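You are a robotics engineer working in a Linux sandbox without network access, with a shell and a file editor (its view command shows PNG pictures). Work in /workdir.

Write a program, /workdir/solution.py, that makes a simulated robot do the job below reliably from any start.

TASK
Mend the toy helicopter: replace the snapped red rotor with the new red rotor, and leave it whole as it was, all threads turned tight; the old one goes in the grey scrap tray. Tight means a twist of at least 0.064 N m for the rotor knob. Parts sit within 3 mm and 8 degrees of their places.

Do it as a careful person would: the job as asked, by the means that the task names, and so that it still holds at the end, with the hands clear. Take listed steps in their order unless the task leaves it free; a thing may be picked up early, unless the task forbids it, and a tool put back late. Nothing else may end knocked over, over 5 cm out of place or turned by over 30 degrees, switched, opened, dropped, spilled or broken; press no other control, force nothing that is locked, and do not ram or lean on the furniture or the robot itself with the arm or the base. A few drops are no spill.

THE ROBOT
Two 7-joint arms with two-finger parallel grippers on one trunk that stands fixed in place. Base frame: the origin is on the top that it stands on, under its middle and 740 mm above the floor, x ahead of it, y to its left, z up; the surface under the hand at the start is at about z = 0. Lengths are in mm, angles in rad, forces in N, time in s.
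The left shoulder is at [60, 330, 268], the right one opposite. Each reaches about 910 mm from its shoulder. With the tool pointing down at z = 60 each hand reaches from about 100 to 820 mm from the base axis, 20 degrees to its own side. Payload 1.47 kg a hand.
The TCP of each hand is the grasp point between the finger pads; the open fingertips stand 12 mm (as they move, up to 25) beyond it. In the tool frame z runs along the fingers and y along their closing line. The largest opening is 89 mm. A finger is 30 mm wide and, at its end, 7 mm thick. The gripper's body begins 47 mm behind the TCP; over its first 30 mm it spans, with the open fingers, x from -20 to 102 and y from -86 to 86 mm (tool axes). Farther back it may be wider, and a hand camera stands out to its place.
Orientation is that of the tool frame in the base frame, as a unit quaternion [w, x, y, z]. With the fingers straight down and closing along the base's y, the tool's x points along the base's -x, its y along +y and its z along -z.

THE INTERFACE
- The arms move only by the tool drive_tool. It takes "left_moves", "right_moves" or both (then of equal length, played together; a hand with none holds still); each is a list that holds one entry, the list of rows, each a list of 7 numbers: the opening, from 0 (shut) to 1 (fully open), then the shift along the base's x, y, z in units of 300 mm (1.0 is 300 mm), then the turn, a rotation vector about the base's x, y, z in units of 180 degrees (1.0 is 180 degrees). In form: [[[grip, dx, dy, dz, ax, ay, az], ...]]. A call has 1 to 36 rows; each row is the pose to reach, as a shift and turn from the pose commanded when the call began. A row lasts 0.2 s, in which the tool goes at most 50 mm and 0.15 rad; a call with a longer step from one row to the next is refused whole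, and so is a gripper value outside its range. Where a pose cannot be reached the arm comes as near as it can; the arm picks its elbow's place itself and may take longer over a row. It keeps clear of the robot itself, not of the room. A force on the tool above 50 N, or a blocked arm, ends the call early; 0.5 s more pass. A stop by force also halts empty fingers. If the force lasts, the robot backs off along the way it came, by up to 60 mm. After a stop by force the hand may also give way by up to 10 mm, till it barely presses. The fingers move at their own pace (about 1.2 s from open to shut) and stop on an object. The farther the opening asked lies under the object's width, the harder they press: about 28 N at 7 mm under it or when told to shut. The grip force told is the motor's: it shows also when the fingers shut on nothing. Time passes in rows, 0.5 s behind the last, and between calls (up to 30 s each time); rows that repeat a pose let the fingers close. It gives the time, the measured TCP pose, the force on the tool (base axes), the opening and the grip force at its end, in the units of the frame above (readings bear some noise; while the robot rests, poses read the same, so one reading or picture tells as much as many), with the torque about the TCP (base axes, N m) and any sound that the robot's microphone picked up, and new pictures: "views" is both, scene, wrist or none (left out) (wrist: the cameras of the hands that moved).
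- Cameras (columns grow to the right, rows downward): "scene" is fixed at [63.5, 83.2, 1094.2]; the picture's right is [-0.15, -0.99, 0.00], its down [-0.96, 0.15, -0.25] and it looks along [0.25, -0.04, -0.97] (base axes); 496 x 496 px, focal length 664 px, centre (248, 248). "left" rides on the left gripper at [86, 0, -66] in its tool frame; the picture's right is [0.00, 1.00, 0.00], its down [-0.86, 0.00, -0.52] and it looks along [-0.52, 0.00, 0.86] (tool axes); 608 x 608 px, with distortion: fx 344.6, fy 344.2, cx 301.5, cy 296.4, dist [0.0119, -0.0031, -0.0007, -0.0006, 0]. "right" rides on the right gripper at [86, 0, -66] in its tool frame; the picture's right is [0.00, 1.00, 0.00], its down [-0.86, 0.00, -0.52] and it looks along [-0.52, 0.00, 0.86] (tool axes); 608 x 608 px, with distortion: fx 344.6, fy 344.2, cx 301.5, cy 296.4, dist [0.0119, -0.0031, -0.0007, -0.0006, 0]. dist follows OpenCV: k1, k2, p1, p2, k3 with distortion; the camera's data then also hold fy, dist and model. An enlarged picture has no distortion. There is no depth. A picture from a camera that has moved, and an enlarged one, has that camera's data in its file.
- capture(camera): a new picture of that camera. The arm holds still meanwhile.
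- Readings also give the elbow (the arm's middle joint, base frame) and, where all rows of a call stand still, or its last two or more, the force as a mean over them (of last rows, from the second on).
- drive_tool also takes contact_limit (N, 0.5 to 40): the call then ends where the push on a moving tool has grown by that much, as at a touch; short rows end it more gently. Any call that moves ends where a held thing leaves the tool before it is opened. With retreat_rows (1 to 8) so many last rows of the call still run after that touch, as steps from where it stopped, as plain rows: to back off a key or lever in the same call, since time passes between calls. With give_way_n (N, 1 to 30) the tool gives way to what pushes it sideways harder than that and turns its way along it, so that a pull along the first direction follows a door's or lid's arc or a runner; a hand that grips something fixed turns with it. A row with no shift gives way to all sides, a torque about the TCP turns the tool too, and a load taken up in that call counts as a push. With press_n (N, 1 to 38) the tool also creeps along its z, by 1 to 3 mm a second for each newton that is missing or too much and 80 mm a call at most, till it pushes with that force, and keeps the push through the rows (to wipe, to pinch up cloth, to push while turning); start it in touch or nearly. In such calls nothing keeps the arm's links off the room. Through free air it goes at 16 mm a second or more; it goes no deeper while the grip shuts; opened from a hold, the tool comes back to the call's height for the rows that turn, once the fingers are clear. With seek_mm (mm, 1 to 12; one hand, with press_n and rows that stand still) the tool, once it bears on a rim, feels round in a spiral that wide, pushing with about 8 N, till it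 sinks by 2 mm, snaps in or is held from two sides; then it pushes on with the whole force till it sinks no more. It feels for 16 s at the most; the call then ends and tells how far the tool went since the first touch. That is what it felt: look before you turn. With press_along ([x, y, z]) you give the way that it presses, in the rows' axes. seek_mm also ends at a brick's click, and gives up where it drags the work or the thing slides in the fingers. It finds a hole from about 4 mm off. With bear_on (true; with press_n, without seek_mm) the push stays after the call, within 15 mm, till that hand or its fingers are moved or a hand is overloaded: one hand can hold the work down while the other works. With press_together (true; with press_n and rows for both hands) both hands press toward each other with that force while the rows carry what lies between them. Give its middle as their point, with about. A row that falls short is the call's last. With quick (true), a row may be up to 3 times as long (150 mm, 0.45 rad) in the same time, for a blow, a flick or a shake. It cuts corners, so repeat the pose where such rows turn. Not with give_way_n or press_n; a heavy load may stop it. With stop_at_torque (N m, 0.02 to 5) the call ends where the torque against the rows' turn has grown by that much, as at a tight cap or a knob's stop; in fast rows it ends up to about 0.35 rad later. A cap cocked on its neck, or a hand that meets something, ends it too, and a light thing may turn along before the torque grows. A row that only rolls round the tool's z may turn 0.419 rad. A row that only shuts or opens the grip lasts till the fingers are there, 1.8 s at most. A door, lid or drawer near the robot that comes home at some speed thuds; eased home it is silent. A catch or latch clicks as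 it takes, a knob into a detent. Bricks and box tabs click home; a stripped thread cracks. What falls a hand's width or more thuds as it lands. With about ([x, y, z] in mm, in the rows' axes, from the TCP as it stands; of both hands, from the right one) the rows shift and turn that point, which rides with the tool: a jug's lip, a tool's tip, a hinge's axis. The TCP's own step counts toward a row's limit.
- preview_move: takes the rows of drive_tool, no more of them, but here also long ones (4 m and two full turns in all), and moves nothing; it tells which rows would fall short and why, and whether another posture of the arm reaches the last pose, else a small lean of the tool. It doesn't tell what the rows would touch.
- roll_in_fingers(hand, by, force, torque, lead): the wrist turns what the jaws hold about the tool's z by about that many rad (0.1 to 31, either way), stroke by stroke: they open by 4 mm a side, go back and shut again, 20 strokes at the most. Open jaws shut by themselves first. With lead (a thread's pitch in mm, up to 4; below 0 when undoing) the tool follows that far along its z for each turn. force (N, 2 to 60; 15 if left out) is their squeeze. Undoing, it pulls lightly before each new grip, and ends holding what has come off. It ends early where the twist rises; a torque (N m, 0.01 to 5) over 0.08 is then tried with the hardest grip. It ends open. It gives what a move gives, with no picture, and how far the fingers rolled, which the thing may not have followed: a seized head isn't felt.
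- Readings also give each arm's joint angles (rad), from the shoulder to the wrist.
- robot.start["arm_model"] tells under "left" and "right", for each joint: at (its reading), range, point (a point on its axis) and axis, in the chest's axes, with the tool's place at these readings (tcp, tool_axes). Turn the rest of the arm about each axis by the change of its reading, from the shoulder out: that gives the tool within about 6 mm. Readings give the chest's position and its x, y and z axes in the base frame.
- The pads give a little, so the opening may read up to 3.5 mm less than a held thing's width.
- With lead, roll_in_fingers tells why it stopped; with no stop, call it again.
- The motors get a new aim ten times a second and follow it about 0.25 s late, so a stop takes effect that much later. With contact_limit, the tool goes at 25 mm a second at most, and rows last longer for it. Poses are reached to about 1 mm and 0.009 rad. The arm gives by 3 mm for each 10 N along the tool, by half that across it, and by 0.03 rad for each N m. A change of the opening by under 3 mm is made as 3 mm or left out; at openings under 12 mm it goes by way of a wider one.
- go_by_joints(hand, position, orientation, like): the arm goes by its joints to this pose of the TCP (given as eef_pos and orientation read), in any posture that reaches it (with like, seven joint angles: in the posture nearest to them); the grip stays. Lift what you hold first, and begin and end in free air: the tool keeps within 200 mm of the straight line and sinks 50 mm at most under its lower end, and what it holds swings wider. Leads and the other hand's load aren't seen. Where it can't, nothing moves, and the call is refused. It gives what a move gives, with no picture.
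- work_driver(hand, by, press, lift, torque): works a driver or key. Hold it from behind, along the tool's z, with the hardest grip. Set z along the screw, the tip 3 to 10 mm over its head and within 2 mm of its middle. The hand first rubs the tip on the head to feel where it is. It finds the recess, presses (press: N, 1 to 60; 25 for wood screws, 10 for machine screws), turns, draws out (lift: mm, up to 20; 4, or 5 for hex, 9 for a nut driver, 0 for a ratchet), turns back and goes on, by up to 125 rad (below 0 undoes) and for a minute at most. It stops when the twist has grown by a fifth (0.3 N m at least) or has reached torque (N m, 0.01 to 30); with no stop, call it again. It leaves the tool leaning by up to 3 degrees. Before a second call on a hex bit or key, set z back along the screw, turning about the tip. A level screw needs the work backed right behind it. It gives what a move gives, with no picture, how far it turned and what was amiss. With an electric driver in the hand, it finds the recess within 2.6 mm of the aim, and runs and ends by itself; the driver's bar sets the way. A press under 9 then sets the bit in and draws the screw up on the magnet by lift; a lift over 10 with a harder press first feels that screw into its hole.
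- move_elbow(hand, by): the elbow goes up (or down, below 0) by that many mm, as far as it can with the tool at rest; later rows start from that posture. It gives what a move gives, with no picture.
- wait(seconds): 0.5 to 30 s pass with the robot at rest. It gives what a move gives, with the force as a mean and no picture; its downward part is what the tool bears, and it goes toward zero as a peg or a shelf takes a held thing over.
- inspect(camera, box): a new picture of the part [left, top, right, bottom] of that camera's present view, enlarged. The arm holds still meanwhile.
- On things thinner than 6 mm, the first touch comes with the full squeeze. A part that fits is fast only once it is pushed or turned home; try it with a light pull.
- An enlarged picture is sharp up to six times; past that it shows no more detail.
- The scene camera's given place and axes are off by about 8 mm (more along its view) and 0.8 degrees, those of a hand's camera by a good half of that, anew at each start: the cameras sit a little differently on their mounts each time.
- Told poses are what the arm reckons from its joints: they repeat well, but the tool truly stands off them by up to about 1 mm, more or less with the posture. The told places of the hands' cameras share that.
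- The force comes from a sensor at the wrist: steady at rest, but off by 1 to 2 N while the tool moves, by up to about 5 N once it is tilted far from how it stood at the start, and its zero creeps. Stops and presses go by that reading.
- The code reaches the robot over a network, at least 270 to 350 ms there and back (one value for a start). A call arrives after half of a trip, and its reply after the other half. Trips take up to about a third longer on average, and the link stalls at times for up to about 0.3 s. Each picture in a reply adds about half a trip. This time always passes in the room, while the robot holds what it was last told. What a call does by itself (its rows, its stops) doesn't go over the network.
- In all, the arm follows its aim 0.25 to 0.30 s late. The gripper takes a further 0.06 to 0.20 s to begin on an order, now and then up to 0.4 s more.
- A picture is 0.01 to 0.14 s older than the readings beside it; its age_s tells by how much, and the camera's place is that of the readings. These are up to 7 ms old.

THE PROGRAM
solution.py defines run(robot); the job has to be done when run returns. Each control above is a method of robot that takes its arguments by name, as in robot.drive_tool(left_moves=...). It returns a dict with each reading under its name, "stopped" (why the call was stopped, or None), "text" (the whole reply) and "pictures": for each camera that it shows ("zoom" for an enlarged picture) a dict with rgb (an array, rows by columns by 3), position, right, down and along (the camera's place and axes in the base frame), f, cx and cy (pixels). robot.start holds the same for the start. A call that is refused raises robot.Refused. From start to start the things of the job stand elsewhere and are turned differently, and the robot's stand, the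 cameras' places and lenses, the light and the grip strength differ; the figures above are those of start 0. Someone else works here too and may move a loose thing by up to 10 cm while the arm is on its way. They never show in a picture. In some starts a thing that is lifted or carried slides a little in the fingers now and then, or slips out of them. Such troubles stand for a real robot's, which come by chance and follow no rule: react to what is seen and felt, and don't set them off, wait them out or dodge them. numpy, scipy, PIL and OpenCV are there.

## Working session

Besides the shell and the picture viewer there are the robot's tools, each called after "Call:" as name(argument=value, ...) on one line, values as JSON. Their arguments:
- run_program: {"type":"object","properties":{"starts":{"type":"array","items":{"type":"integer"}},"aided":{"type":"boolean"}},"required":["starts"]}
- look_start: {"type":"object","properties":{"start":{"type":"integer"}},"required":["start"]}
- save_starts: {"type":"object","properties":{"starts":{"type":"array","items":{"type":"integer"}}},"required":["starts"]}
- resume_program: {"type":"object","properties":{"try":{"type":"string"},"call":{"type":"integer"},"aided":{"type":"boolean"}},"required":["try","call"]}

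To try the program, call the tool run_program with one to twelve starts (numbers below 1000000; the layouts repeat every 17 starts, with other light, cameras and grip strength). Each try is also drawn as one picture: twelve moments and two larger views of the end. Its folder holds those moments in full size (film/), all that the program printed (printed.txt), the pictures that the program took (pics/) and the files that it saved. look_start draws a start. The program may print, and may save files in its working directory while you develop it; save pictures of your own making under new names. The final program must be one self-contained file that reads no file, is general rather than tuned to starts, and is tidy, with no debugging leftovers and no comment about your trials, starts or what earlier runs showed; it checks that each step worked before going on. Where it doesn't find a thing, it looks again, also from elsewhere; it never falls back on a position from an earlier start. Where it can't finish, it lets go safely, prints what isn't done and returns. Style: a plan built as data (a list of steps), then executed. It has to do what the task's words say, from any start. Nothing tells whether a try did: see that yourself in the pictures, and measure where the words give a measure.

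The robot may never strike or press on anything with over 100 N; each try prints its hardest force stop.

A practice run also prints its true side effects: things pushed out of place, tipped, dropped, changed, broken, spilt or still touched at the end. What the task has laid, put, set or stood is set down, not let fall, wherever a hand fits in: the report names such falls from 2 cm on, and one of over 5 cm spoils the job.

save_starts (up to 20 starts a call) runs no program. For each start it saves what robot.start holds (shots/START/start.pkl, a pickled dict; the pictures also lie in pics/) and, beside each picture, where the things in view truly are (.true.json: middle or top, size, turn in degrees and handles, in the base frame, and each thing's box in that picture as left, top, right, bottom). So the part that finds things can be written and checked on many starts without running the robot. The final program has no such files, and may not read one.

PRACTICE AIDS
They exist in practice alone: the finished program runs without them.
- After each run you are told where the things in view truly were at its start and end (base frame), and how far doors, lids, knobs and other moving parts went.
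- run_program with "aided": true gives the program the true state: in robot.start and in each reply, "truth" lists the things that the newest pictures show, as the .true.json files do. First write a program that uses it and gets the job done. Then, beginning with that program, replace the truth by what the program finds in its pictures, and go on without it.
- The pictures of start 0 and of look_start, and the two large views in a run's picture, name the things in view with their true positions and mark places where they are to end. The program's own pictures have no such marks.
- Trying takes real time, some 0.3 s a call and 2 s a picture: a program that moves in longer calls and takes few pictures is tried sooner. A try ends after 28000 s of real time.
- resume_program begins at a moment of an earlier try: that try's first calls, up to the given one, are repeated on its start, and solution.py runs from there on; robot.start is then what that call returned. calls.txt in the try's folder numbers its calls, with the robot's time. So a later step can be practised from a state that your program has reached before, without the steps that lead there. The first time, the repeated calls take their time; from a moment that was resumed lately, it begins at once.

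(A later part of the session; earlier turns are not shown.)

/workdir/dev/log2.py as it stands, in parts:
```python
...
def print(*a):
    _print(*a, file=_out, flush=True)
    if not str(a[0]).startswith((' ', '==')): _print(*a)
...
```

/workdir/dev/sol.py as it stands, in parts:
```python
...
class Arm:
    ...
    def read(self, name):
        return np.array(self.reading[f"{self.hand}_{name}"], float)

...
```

Call:
run_program(starts=[128,129,130,131,132,133,134,135,136], aided=false)

```text
start 128: the program ran to its end; ended at 1033 s after 564 calls; force stops 0; side effects: none; picture: runs/041_start128/film.png
truly, at the start (base frame, mm): toy helicopter middle [235.0, 198.0, 61.0], turned -103.0 degrees; new red rotor middle [351.0, -71.0, 11.0], turned -80.0 degrees; rotor spacer middle [227.0, 162.0, 88.0], turned -103.0 degrees; yellow rotor middle [227.0, 162.0, 103.0], turned 5.0 degrees; rotor knob middle [227.0, 162.0, 119.0], turned -103.0 degrees; snapped red rotor middle [225.0, 178.0, 73.0], turned -83.0 degrees; heli tray left top [334.0, 443.0, 4.0], turned -74.0 degrees; grey scrap tray middle [334.0, 443.0, 10.0], turned -74.0 degrees; cream spares tray middle [351.0, -71.0, 7.0], turned -80.0 degrees; teal painting t-shirt middle [563.0, 271.0, 37.0], its own corners (two of the hem, then the upper outer ends) [[483.0, 272.0, 2.0], [557.0, 282.0, 1.0], [612.0, 177.0, 1.0], [509.0, 354.0, 1.0]], the middle of its top edge [647.0, 257.0, 5.0], 19% lying open; helicopter leaflet middle [619.0, -68.0, 133.0], turned -86.0 degrees
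truly, at the end (base frame, mm): toy helicopter middle [236.0, 199.0, 61.0], turned -102.0 degrees; new red rotor middle [228.0, 163.0, 73.0], turned -82.0 degrees; rotor spacer middle [228.0, 163.0, 88.0], turned -12.0 degrees; yellow rotor middle [228.0, 163.0, 103.0], turned 7.0 degrees; rotor knob middle [228.0, 163.0, 119.0], turned 111.0 degrees; snapped red rotor middle [341.0, 431.0, 11.0], turned 107.0 degrees; heli tray left top [334.0, 443.0, 4.0], turned -74.0 degrees; grey scrap tray middle [334.0, 443.0, 10.0], turned -74.0 degrees; teal painting t-shirt middle [563.0, 271.0, 37.0], its own corners (two of the hem, then the upper outer ends) [[483.0, 272.0, 2.0], [557.0, 282.0, 1.0], [612.0, 177.0, 1.0], [509.0, 354.0, 1.0]], the middle of its top edge [647.0, 257.0, 5.0], 19% lying open; cream spares tray middle [351.0, -71.0, 7.0], turned -80.0 degrees; helicopter leaflet middle [619.0, -68.0, 133.0], turned -86.0 degrees
mount the yellow rotor: the fingers have missed the yellow rotor
The helicopter is mended.

start 129: the program ran to its end; ended at 920 s after 496 calls; force stops 0; side effects: none; picture: runs/041_start129/film.png
truly, at the start (base frame, mm): toy helicopter middle [261.0, 186.0, 61.0], turned -73.0 degrees; new red rotor middle [345.0, -62.0, 11.0], turned -109.0 degrees; rotor spacer middle [272.0, 150.0, 88.0], turned -73.0 degrees; yellow rotor middle [272.0, 150.0, 103.0], turned 35.0 degrees; rotor knob middle [272.0, 150.0, 119.0], turned -73.0 degrees; snapped red rotor middle [262.0, 163.0, 73.0], turned -53.0 degrees; heli tray left top [362.0, 433.0, 4.0], turned -104.0 degrees; cream spares tray middle [345.0, -62.0, 7.0], turned -109.0 degrees; helicopter leaflet middle [576.0, -157.0, 133.0],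 turned -93.0 degrees; grey scrap tray middle [362.0, 433.0, 10.0], turned -104.0 degrees; teal painting t-shirt middle [563.0, 271.0, 37.0], its own corners (two of the hem, then the upper outer ends) [[483.0, 272.0, 2.0], [557.0, 282.0, 1.0], [612.0, 177.0, 1.0], [509.0, 354.0, 1.0]], the middle of its top edge [647.0, 257.0, 5.0], 19% lying open
truly, at the end (base frame, mm): toy helicopter middle [268.0, 196.0, 61.0], turned -76.0 degrees; new red rotor middle [278.0, 160.0, 73.0], turned -55.0 degrees; rotor spacer middle [278.0, 161.0, 88.0], turned -61.0 degrees; yellow rotor middle [278.0, 160.0, 103.0], turned 33.0 degrees; rotor knob middle [278.0, 161.0, 119.0], turned 158.0 degrees; snapped red rotor middle [360.0, 417.0, 11.0], turned 76.0 degrees; heli tray left top [362.0, 433.0, 4.0], turned -104.0 degrees; grey scrap tray middle [362.0, 433.0, 10.0], turned -104.0 degrees; helicopter leaflet middle [576.0, -157.0, 133.0], turned -93.0 degrees; teal painting t-shirt middle [563.0, 271.0, 37.0], its own corners (two of the hem, then the upper outer ends) [[483.0, 272.0, 2.0], [557.0, 282.0, 1.0], [612.0, 177.0, 1.0], [509.0, 354.0, 1.0]], the middle of its top edge [647.0, 257.0, 5.0], 19% lying open; cream spares tray middle [345.0, -62.0, 7.0], turned -109.0 degrees
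The helicopter is mended.

start 130: the program ran to its end; ended at 962 s after 515 calls; force stops 0; side effects: none; picture: runs/041_start130/film.png
truly, at the start (base frame, mm): toy helicopter middle [277.0, 150.0, 61.0], turned -156.0 degrees; new red rotor middle [292.0, -210.0, 11.0], turned -96.0 degrees; yellow rotor middle [243.0, 135.0, 103.0], turned -48.0 degrees; rotor knob middle [243.0, 135.0, 119.0], turned -156.0 degrees; snapped red rotor middle [254.0, 146.0, 73.0], turned -136.0 degrees; heli tray left top [259.0, 368.0, 4.0], turned -84.0 degrees; helicopter leaflet middle [513.0, -143.0, 133.0], turned -94.0 degrees; teal painting t-shirt middle [513.0, 220.0, 37.0], its own corners (two of the hem, then the upper outer ends) [[433.0, 221.0, 2.0], [507.0, 232.0, 1.0], [562.0, 127.0, 1.0], [459.0, 303.0, 1.0]], the middle of its top edge [598.0, 207.0, 5.0], 19% lying open; grey scrap tray middle [259.0, 368.0, 10.0], turned -84.0 degrees
truly, at the end (base frame, mm): toy helicopter middle [277.0, 150.0, 61.0], turned -156.0 degrees; new red rotor middle [244.0, 135.0, 73.0], turned -134.0 degrees; rotor spacer middle [243.0, 134.0, 88.0], turned 28.0 degrees; yellow rotor middle [243.0, 134.0, 103.0], turned -47.0 degrees; rotor knob middle [243.0, 135.0, 119.0], turned 59.0 degrees; snapped red rotor middle [264.0, 353.0, 11.0], turned 97.0 degrees; heli tray left top [259.0, 368.0, 4.0], turned -84.0 degrees; helicopter leaflet middle [513.0, -143.0, 133.0], turned -94.0 degrees; cream spares tray middle [292.0, -210.0, 7.0], turned -96.0 degrees; grey scrap tray middle [259.0, 368.0, 10.0], turned -84.0 degrees; teal painting t-shirt middle [513.0, 220.0, 37.0], its own corners (two of the hem, then the upper outer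 ends) [[433.0, 221.0, 2.0], [507.0, 232.0, 1.0], [562.0, 127.0, 1.0], [459.0, 303.0, 1.0]], the middle of its top edge [598.0, 207.0, 5.0], 19% lying open
The helicopter is mended.

start 131: the program ran to its end; ended at 984 s after 522 calls; force stops 0; side effects: none; picture: runs/041_start131/film.png
truly, at the start (base frame, mm): toy helicopter middle [327.0, 149.0, 61.0], turned -112.0 degrees; new red rotor middle [358.0, -123.0, 11.0], turned -101.0 degrees; rotor spacer middle [314.0, 115.0, 88.0], turned -112.0 degrees; yellow rotor middle [314.0, 115.0, 103.0], turned -4.0 degrees; rotor knob middle [314.0, 115.0, 119.0], turned -112.0 degrees; snapped red rotor middle [314.0, 130.0, 73.0], turned -92.0 degrees; heli tray left top [304.0, 484.0, 4.0], turned -83.0 degrees; helicopter leaflet middle [572.0, -114.0, 133.0], turned -91.0 degrees; teal painting t-shirt middle [563.0, 270.0, 37.0], its own corners (two of the hem, then the upper outer ends) [[483.0, 271.0, 2.0], [557.0, 282.0, 1.0], [612.0, 177.0, 1.0], [509.0, 353.0, 1.0]], the middle of its top edge [648.0, 257.0, 5.0], 19% lying open; grey scrap tray middle [304.0, 484.0, 10.0], turned -83.0 degrees; cream spares tray middle [358.0, -123.0, 7.0], turned -101.0 degrees
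truly, at the end (base frame, mm): toy helicopter middle [328.0, 149.0, 61.0], turned -112.0 degrees; new red rotor middle [315.0, 115.0, 73.0], turned 89.0 degrees; rotor spacer middle [314.0, 115.0, 88.0], turned -126.0 degrees; yellow rotor middle [315.0, 115.0, 103.0], turned -4.0 degrees; rotor knob middle [314.0, 115.0, 119.0], turned 116.0 degrees; snapped red rotor middle [310.0, 470.0, 11.0], turned 97.0 degrees; heli tray left top [304.0, 484.0, 4.0], turned -83.0 degrees; grey scrap tray middle [304.0, 484.0, 10.0], turned -83.0 degrees; cream spares tray middle [358.0, -123.0, 7.0], turned -101.0 degrees; helicopter leaflet middle [572.0, -114.0, 133.0], turned -91.0 degrees; teal painting t-shirt middle [563.0, 270.0, 37.0], its own corners (two of the hem, then the upper outer ends) [[483.0, 271.0, 2.0], [557.0, 282.0, 1.0], [612.0, 177.0, 1.0], [509.0, 353.0, 1.0]], the middle of its top edge [648.0, 257.0, 5.0], 19% lying open
The helicopter is mended.

start 132: the program ran to its end; ended at 941 s after 513 calls; force stops 0; side effects: none; picture: runs/041_start132/film.png
truly, at the start (base frame, mm): toy helicopter middle [330.0, 130.0, 61.0], turned -69.0 degrees; new red rotor middle [306.0, -100.0, 11.0], turned -91.0 degrees; rotor spacer middle [344.0, 95.0, 88.0], turned -69.0 degrees; yellow rotor middle [344.0, 95.0, 103.0], turned 39.0 degrees; rotor knob middle [344.0, 95.0, 119.0], turned -69.0 degrees; snapped red rotor middle [334.0, 107.0, 73.0], turned -49.0 degrees; heli tray left top [321.0, 425.0, 4.0], turned -99.0 degrees; helicopter leaflet middle [536.0, -139.0, 133.0], turned -88.0 degrees; grey scrap tray middle [321.0, 425.0, 10.0], turned -99.0 degrees; cream spares tray middle [306.0, -100.0, 7.0],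 turned -91.0 degrees; teal painting t-shirt middle [513.0, 221.0, 37.0], its own corners (two of the hem, then the upper outer ends) [[433.0, 222.0, 2.0], [507.0, 232.0, 1.0], [562.0, 127.0, 1.0], [459.0, 304.0, 1.0]], the middle of its top edge [597.0, 207.0, 5.0], 19% lying open
truly, at the end (base frame, mm): toy helicopter middle [331.0, 129.0, 61.0], turned -69.0 degrees; new red rotor middle [345.0, 94.0, 73.0], turned 134.0 degrees; rotor spacer middle [345.0, 95.0, 88.0], turned -82.0 degrees; yellow rotor middle [345.0, 94.0, 103.0], turned 38.0 degrees; rotor knob middle [345.0, 94.0, 119.0], turned -165.0 degrees; snapped red rotor middle [323.0, 410.0, 11.0], turned 81.0 degrees; heli tray left top [321.0, 425.0, 4.0], turned -99.0 degrees; helicopter leaflet middle [536.0, -139.0, 133.0], turned -88.0 degrees; grey scrap tray middle [321.0, 425.0, 10.0], turned -99.0 degrees; cream spares tray middle [306.0, -100.0, 7.0], turned -91.0 degrees; teal painting t-shirt middle [513.0, 221.0, 37.0], its own corners (two of the hem, then the upper outer ends) [[433.0, 222.0, 2.0], [507.0, 232.0, 1.0], [562.0, 127.0, 1.0], [459.0, 304.0, 1.0]], the middle of its top edge [597.0, 207.0, 5.0], 19% lying open
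The helicopter is mended.

start 133: the program ran to its end; ended at 979 s after 525 calls; force stops 0; side effects: none; picture: runs/041_start133/film.png
truly, at the start (base frame, mm): toy helicopter middle [266.0, 147.0, 61.0], turned -166.0 degrees; new red rotor middle [320.0, -52.0, 11.0], turned -91.0 degrees; rotor spacer middle [230.0, 138.0, 88.0], turned -166.0 degrees; yellow rotor middle [230.0, 138.0, 103.0], turned -58.0 degrees; rotor knob middle [230.0, 138.0, 119.0], turned -166.0 degrees; snapped red rotor middle [243.0, 146.0, 73.0], turned -146.0 degrees; heli tray left top [325.0, 452.0, 4.0], turned -97.0 degrees; helicopter leaflet middle [514.0, -101.0, 133.0], turned -93.0 degrees; grey scrap tray middle [325.0, 452.0, 10.0], turned -97.0 degrees; cream spares tray middle [320.0, -52.0, 7.0], turned -91.0 degrees; teal painting t-shirt middle [513.0, 270.0, 37.0], its own corners (two of the hem, then the upper outer ends) [[433.0, 271.0, 2.0], [507.0, 282.0, 1.0], [562.0, 177.0, 1.0], [459.0, 353.0, 1.0]], the middle of its top edge [598.0, 257.0, 5.0], 19% lying open
truly, at the end (base frame, mm): toy helicopter middle [268.0, 146.0, 61.0], turned -166.0 degrees; new red rotor middle [232.0, 138.0, 73.0], turned 37.0 degrees; rotor spacer middle [232.0, 137.0, 88.0], turned 30.0 degrees; yellow rotor middle [232.0, 137.0, 103.0], turned -56.0 degrees; rotor knob middle [232.0, 138.0, 119.0], turned 71.0 degrees; snapped red rotor middle [325.0, 437.0, 11.0], turned 82.0 degrees; heli tray left top [325.0, 452.0, 4.0], turned -97.0 degrees; helicopter leaflet middle [514.0, -101.0, 133.0], turned -93.0 degrees; grey scrap tray middle [325.0, 452.0, 10.0], turned -97.0 degrees; teal painting t-shirt middle [513.0, 270.0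, 37.0], its own corners (two of the hem, then the upper outer ends) [[433.0, 271.0, 2.0], [507.0, 282.0, 1.0], [562.0, 177.0, 1.0], [459.0, 353.0, 1.0]], the middle of its top edge [598.0, 257.0, 5.0], 19% lying open; cream spares tray middle [320.0, -52.0, 7.0], turned -91.0 degrees
The helicopter is mended.

start 134: the program ran to its end; ended at 973 s after 522 calls; force stops 0; side effects: none; picture: runs/041_start134/film.png
truly, at the start (base frame, mm): toy helicopter middle [167.0, 114.0, 61.0], turned -64.0 degrees; new red rotor middle [287.0, -114.0, 11.0], turned -84.0 degrees; yellow rotor middle [183.0, 81.0, 103.0], turned 44.0 degrees; rotor knob middle [183.0, 81.0, 119.0], turned -64.0 degrees; snapped red rotor middle [172.0, 91.0, 73.0], turned -44.0 degrees; heli tray left top [243.0, 477.0, 4.0], turned -64.0 degrees; helicopter leaflet middle [519.0, -70.0, 133.0], turned -88.0 degrees; teal painting t-shirt middle [463.0, 270.0, 37.0], its own corners (two of the hem, then the upper outer ends) [[383.0, 271.0, 2.0], [457.0, 282.0, 1.0], [512.0, 177.0, 1.0], [409.0, 353.0, 1.0]], the middle of its top edge [548.0, 257.0, 5.0], 19% lying open; grey scrap tray middle [243.0, 477.0, 10.0], turned -64.0 degrees; cream spares tray middle [287.0, -114.0, 7.0], turned -84.0 degrees
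truly, at the end (base frame, mm): toy helicopter middle [181.0, 99.0, 61.0], turned -66.0 degrees; new red rotor middle [196.0, 65.0, 73.0], turned 135.0 degrees; rotor spacer middle [196.0, 66.0, 88.0], turned -78.0 degrees; yellow rotor middle [196.0, 65.0, 103.0], turned 43.0 degrees; rotor knob middle [196.0, 65.0, 119.0], turned 165.0 degrees; snapped red rotor middle [249.0, 465.0, 11.0], turned 116.0 degrees; heli tray left top [243.0, 477.0, 4.0], turned -64.0 degrees; teal painting t-shirt middle [463.0, 270.0, 37.0], its own corners (two of the hem, then the upper outer ends) [[383.0, 271.0, 2.0], [457.0, 282.0, 1.0], [512.0, 177.0, 1.0], [409.0, 353.0, 1.0]], the middle of its top edge [548.0, 257.0, 5.0], 19% lying open; helicopter leaflet middle [519.0, -70.0, 133.0], turned -88.0 degrees; cream spares tray middle [287.0, -114.0, 7.0], turned -84.0 degrees; grey scrap tray middle [243.0, 477.0, 10.0], turned -64.0 degrees
The helicopter is mended.

start 135: the program ran to its end; ended at 932 s after 495 calls; force stops 0; side effects: none; picture: runs/041_start135/film.png
truly, at the start (base frame, mm): toy helicopter middle [340.0, 154.0, 61.0], turned -62.0 degrees; new red rotor middle [384.0, -108.0, 11.0], turned -73.0 degrees; rotor spacer middle [357.0, 121.0, 88.0], turned -62.0 degrees; yellow rotor middle [357.0, 121.0, 103.0], turned 46.0 degrees; rotor knob middle [357.0, 121.0, 119.0], turned -62.0 degrees; snapped red rotor middle [346.0, 131.0, 73.0], turned -42.0 degrees; heli tray left top [338.0, 392.0, 4.0], turned -108.0 degrees; helicopter leaflet middle [620.0, -118.0, 133.0], turned -94.0 degrees; grey scrap tray middle [338.0, 392.0, 10.0], turned -108.0 degrees; teal painting t-shirt middle [563.0, 270.0, 37.0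], its own corners (two of the hem, then the upper outer ends) [[483.0, 271.0, 2.0], [557.0, 282.0, 1.0], [612.0, 177.0, 1.0], [509.0, 353.0, 1.0]], the middle of its top edge [648.0, 257.0, 5.0], 19% lying open; cream spares tray middle [384.0, -108.0, 7.0], turned -73.0 degrees
truly, at the end (base frame, mm): toy helicopter middle [347.0, 149.0, 61.0], turned -67.0 degrees; new red rotor middle [362.0, 116.0, 73.0], turned -45.0 degrees; rotor spacer middle [362.0, 116.0, 88.0], turned -35.0 degrees; yellow rotor middle [362.0, 116.0, 103.0], turned 43.0 degrees; rotor knob middle [362.0, 115.0, 119.0], turned 113.0 degrees; snapped red rotor middle [335.0, 378.0, 11.0], turned 72.0 degrees; heli tray left top [338.0, 392.0, 4.0], turned -108.0 degrees; grey scrap tray middle [338.0, 392.0, 10.0], turned -108.0 degrees; cream spares tray middle [384.0, -108.0, 7.0], turned -73.0 degrees; teal painting t-shirt middle [563.0, 270.0, 37.0], its own corners (two of the hem, then the upper outer ends) [[483.0, 271.0, 2.0], [557.0, 282.0, 1.0], [612.0, 177.0, 1.0], [509.0, 353.0, 1.0]], the middle of its top edge [648.0, 257.0, 5.0], 19% lying open; helicopter leaflet middle [620.0, -118.0, 133.0], turned -94.0 degrees
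The helicopter is mended.

start 136: the program ran to its end; ended at 856 s after 473 calls; force stops 0; side effects: none; picture: runs/041_start136/film.png
truly, at the start (base frame, mm): toy helicopter middle [178.0, -7.0, 61.0], turned -122.0 degrees; new red rotor middle [351.0, -154.0, 11.0], turned -81.0 degrees; rotor spacer middle [159.0, -38.0, 88.0], turned -122.0 degrees; yellow rotor middle [159.0, -38.0, 103.0], turned -14.0 degrees; rotor knob middle [159.0, -38.0, 119.0], turned -122.0 degrees; snapped red rotor middle [162.0, -23.0, 73.0], turned -102.0 degrees; heli tray left top [347.0, 234.0, 4.0], turned -98.0 degrees; cream spares tray middle [351.0, -154.0, 7.0], turned -81.0 degrees; grey scrap tray middle [347.0, 234.0, 10.0], turned -98.0 degrees; teal painting t-shirt middle [563.0, 170.0, 37.0], its own corners (two of the hem, then the upper outer ends) [[483.0, 171.0, 2.0], [557.0, 182.0, 1.0], [612.0, 77.0, 1.0], [509.0, 253.0, 1.0]], the middle of its top edge [647.0, 157.0, 5.0], 19% lying open; helicopter leaflet middle [614.0, -196.0, 133.0], turned -95.0 degrees
truly, at the end (base frame, mm): toy helicopter middle [180.0, -20.0, 61.0], turned -131.0 degrees; new red rotor middle [155.0, -48.0, 73.0], turned 71.0 degrees; rotor spacer middle [156.0, -48.0, 88.0], turned -116.0 degrees; yellow rotor middle [156.0, -48.0, 103.0], turned -23.0 degrees; rotor knob middle [156.0, -48.0, 119.0], turned 80.0 degrees; snapped red rotor middle [352.0, 249.0, 11.0], turned -97.0 degrees; heli tray left top [347.0, 234.0, 4.0], turned -98.0 degrees; cream spares tray middle [351.0, -154.0, 7.0], turned -81.0 degrees; teal painting t-shirt middle [563.0, 170.0, 37.0], its own corners (two of the hem, then the upper outer ends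) [[483.0, 171.0, 2.0], [557.0, 182.0, 1.0], [612.0, 77.0, 1.0], [509.0, 253.0, 1.0]], the middle of its top edge [647.0, 157.0, 5.0], 19% lying open; helicopter leaflet middle [614.0, -196.0, 133.0], turned -95.0 degrees; grey scrap tray middle [347.0, 234.0, 10.0], turned -98.0 degrees
The helicopter is mended.
```

```bash
cd /workdir && cmp dev/sol.py solution.py && echo same && wc -l solution.py && python -c "import ast;ast.parse(open('solution.py').read());print('parses')" && grep -nE "open\(|pickle|truth|imwrite|\.save\(" solution.py; ls runs | tail -20; echo; cat runs/041_start128/printed.txt 2>/dev/null | head -60; ls runs/041_start128
```

```text
same
1265 solution.py
parses
038_start116
039_start116
040_start119
040_start120
040_start121
040_start122
040_start123
040_start124
040_start125
040_start126
040_start127
041_start128
041_start129
041_start130
041_start131
041_start132
041_start133
041_start134
041_start135
041_start136

mount the yellow rotor: the fingers have missed the yellow rotor
The helicopter is mended.
calls.txt
film
film.png
pics
printed.txt
solution.py
```

```bash
cd /workdir && for d in runs/040_* runs/041_*; do echo "== $d: $(grep -ciE 'missed|slip|not done|again' $d/printed.txt 2>/dev/null) | $(tail -1 $d/printed.txt 2>/dev/null)"; done
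```

```text
== runs/040_start119: 0 | The helicopter is mended.
== runs/040_start120: 0 | The helicopter is mended.
== runs/040_start121: 0 | The helicopter is mended.
== runs/040_start122: 0 | The helicopter is mended.
== runs/040_start123: 0 | The helicopter is mended.
== runs/040_start124: 1 | The helicopter is mended.
== runs/040_start125: 0 | The helicopter is mended.
== runs/040_start126: 0 | The helicopter is mended.
== runs/040_start127: 0 | The helicopter is mended.
== runs/041_start128: 1 | The helicopter is mended.
== runs/041_start129: 0 | The helicopter is mended.
== runs/041_start130: 0 | The helicopter is mended.
== runs/041_start131: 0 | The helicopter is mended.
== runs/041_start132: 0 | The helicopter is mended.
== runs/041_start133: 0 | The helicopter is mended.
== runs/041_start134: 0 | The helicopter is mended.
== runs/041_start135: 0 | The helicopter is mended.
== runs/041_start136: 0 | The helicopter is mended.
```

View /workdir/runs/041_start128/film.png

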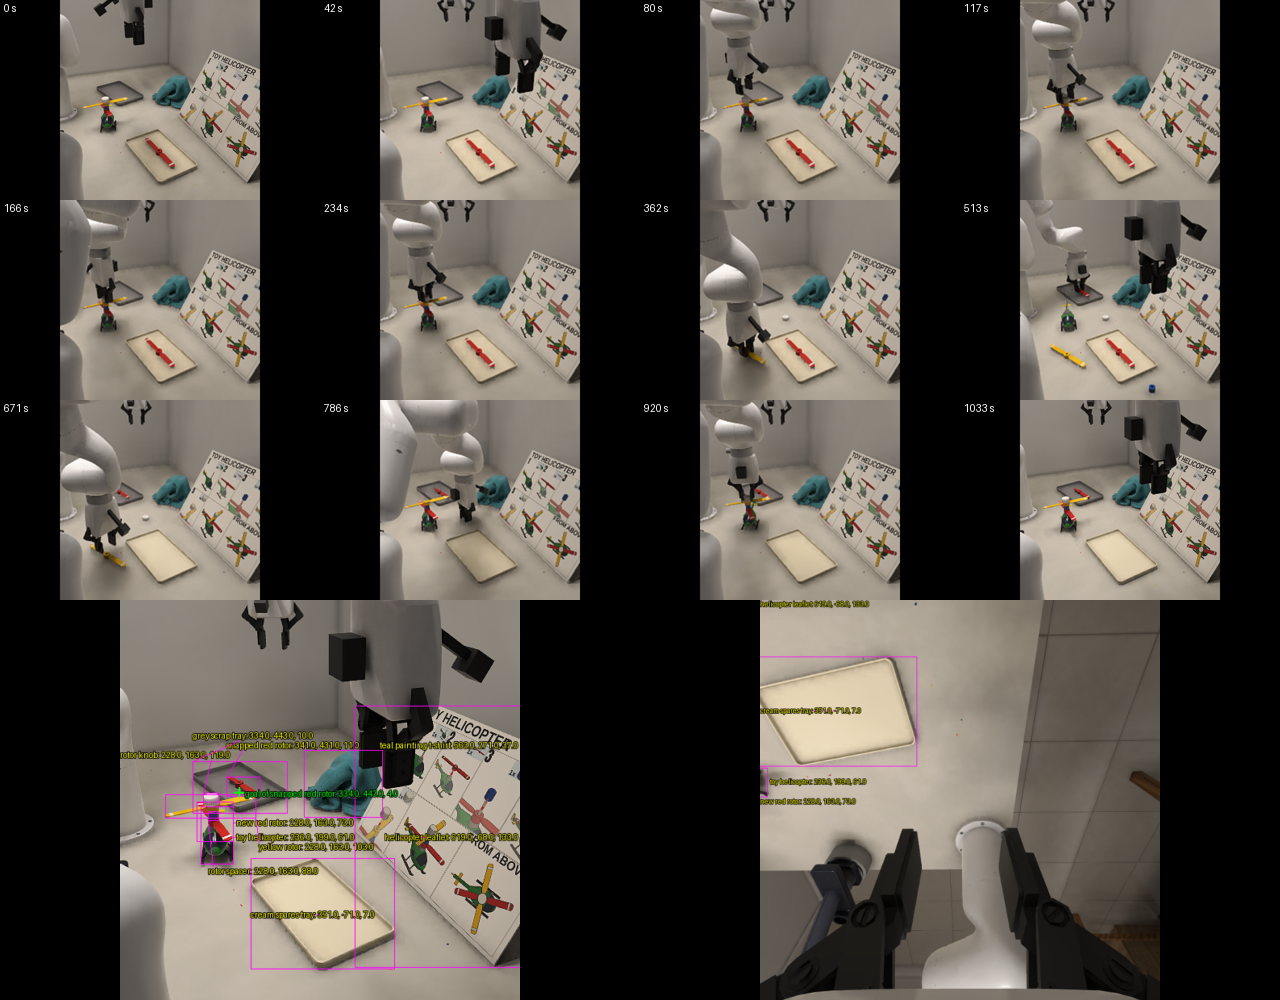

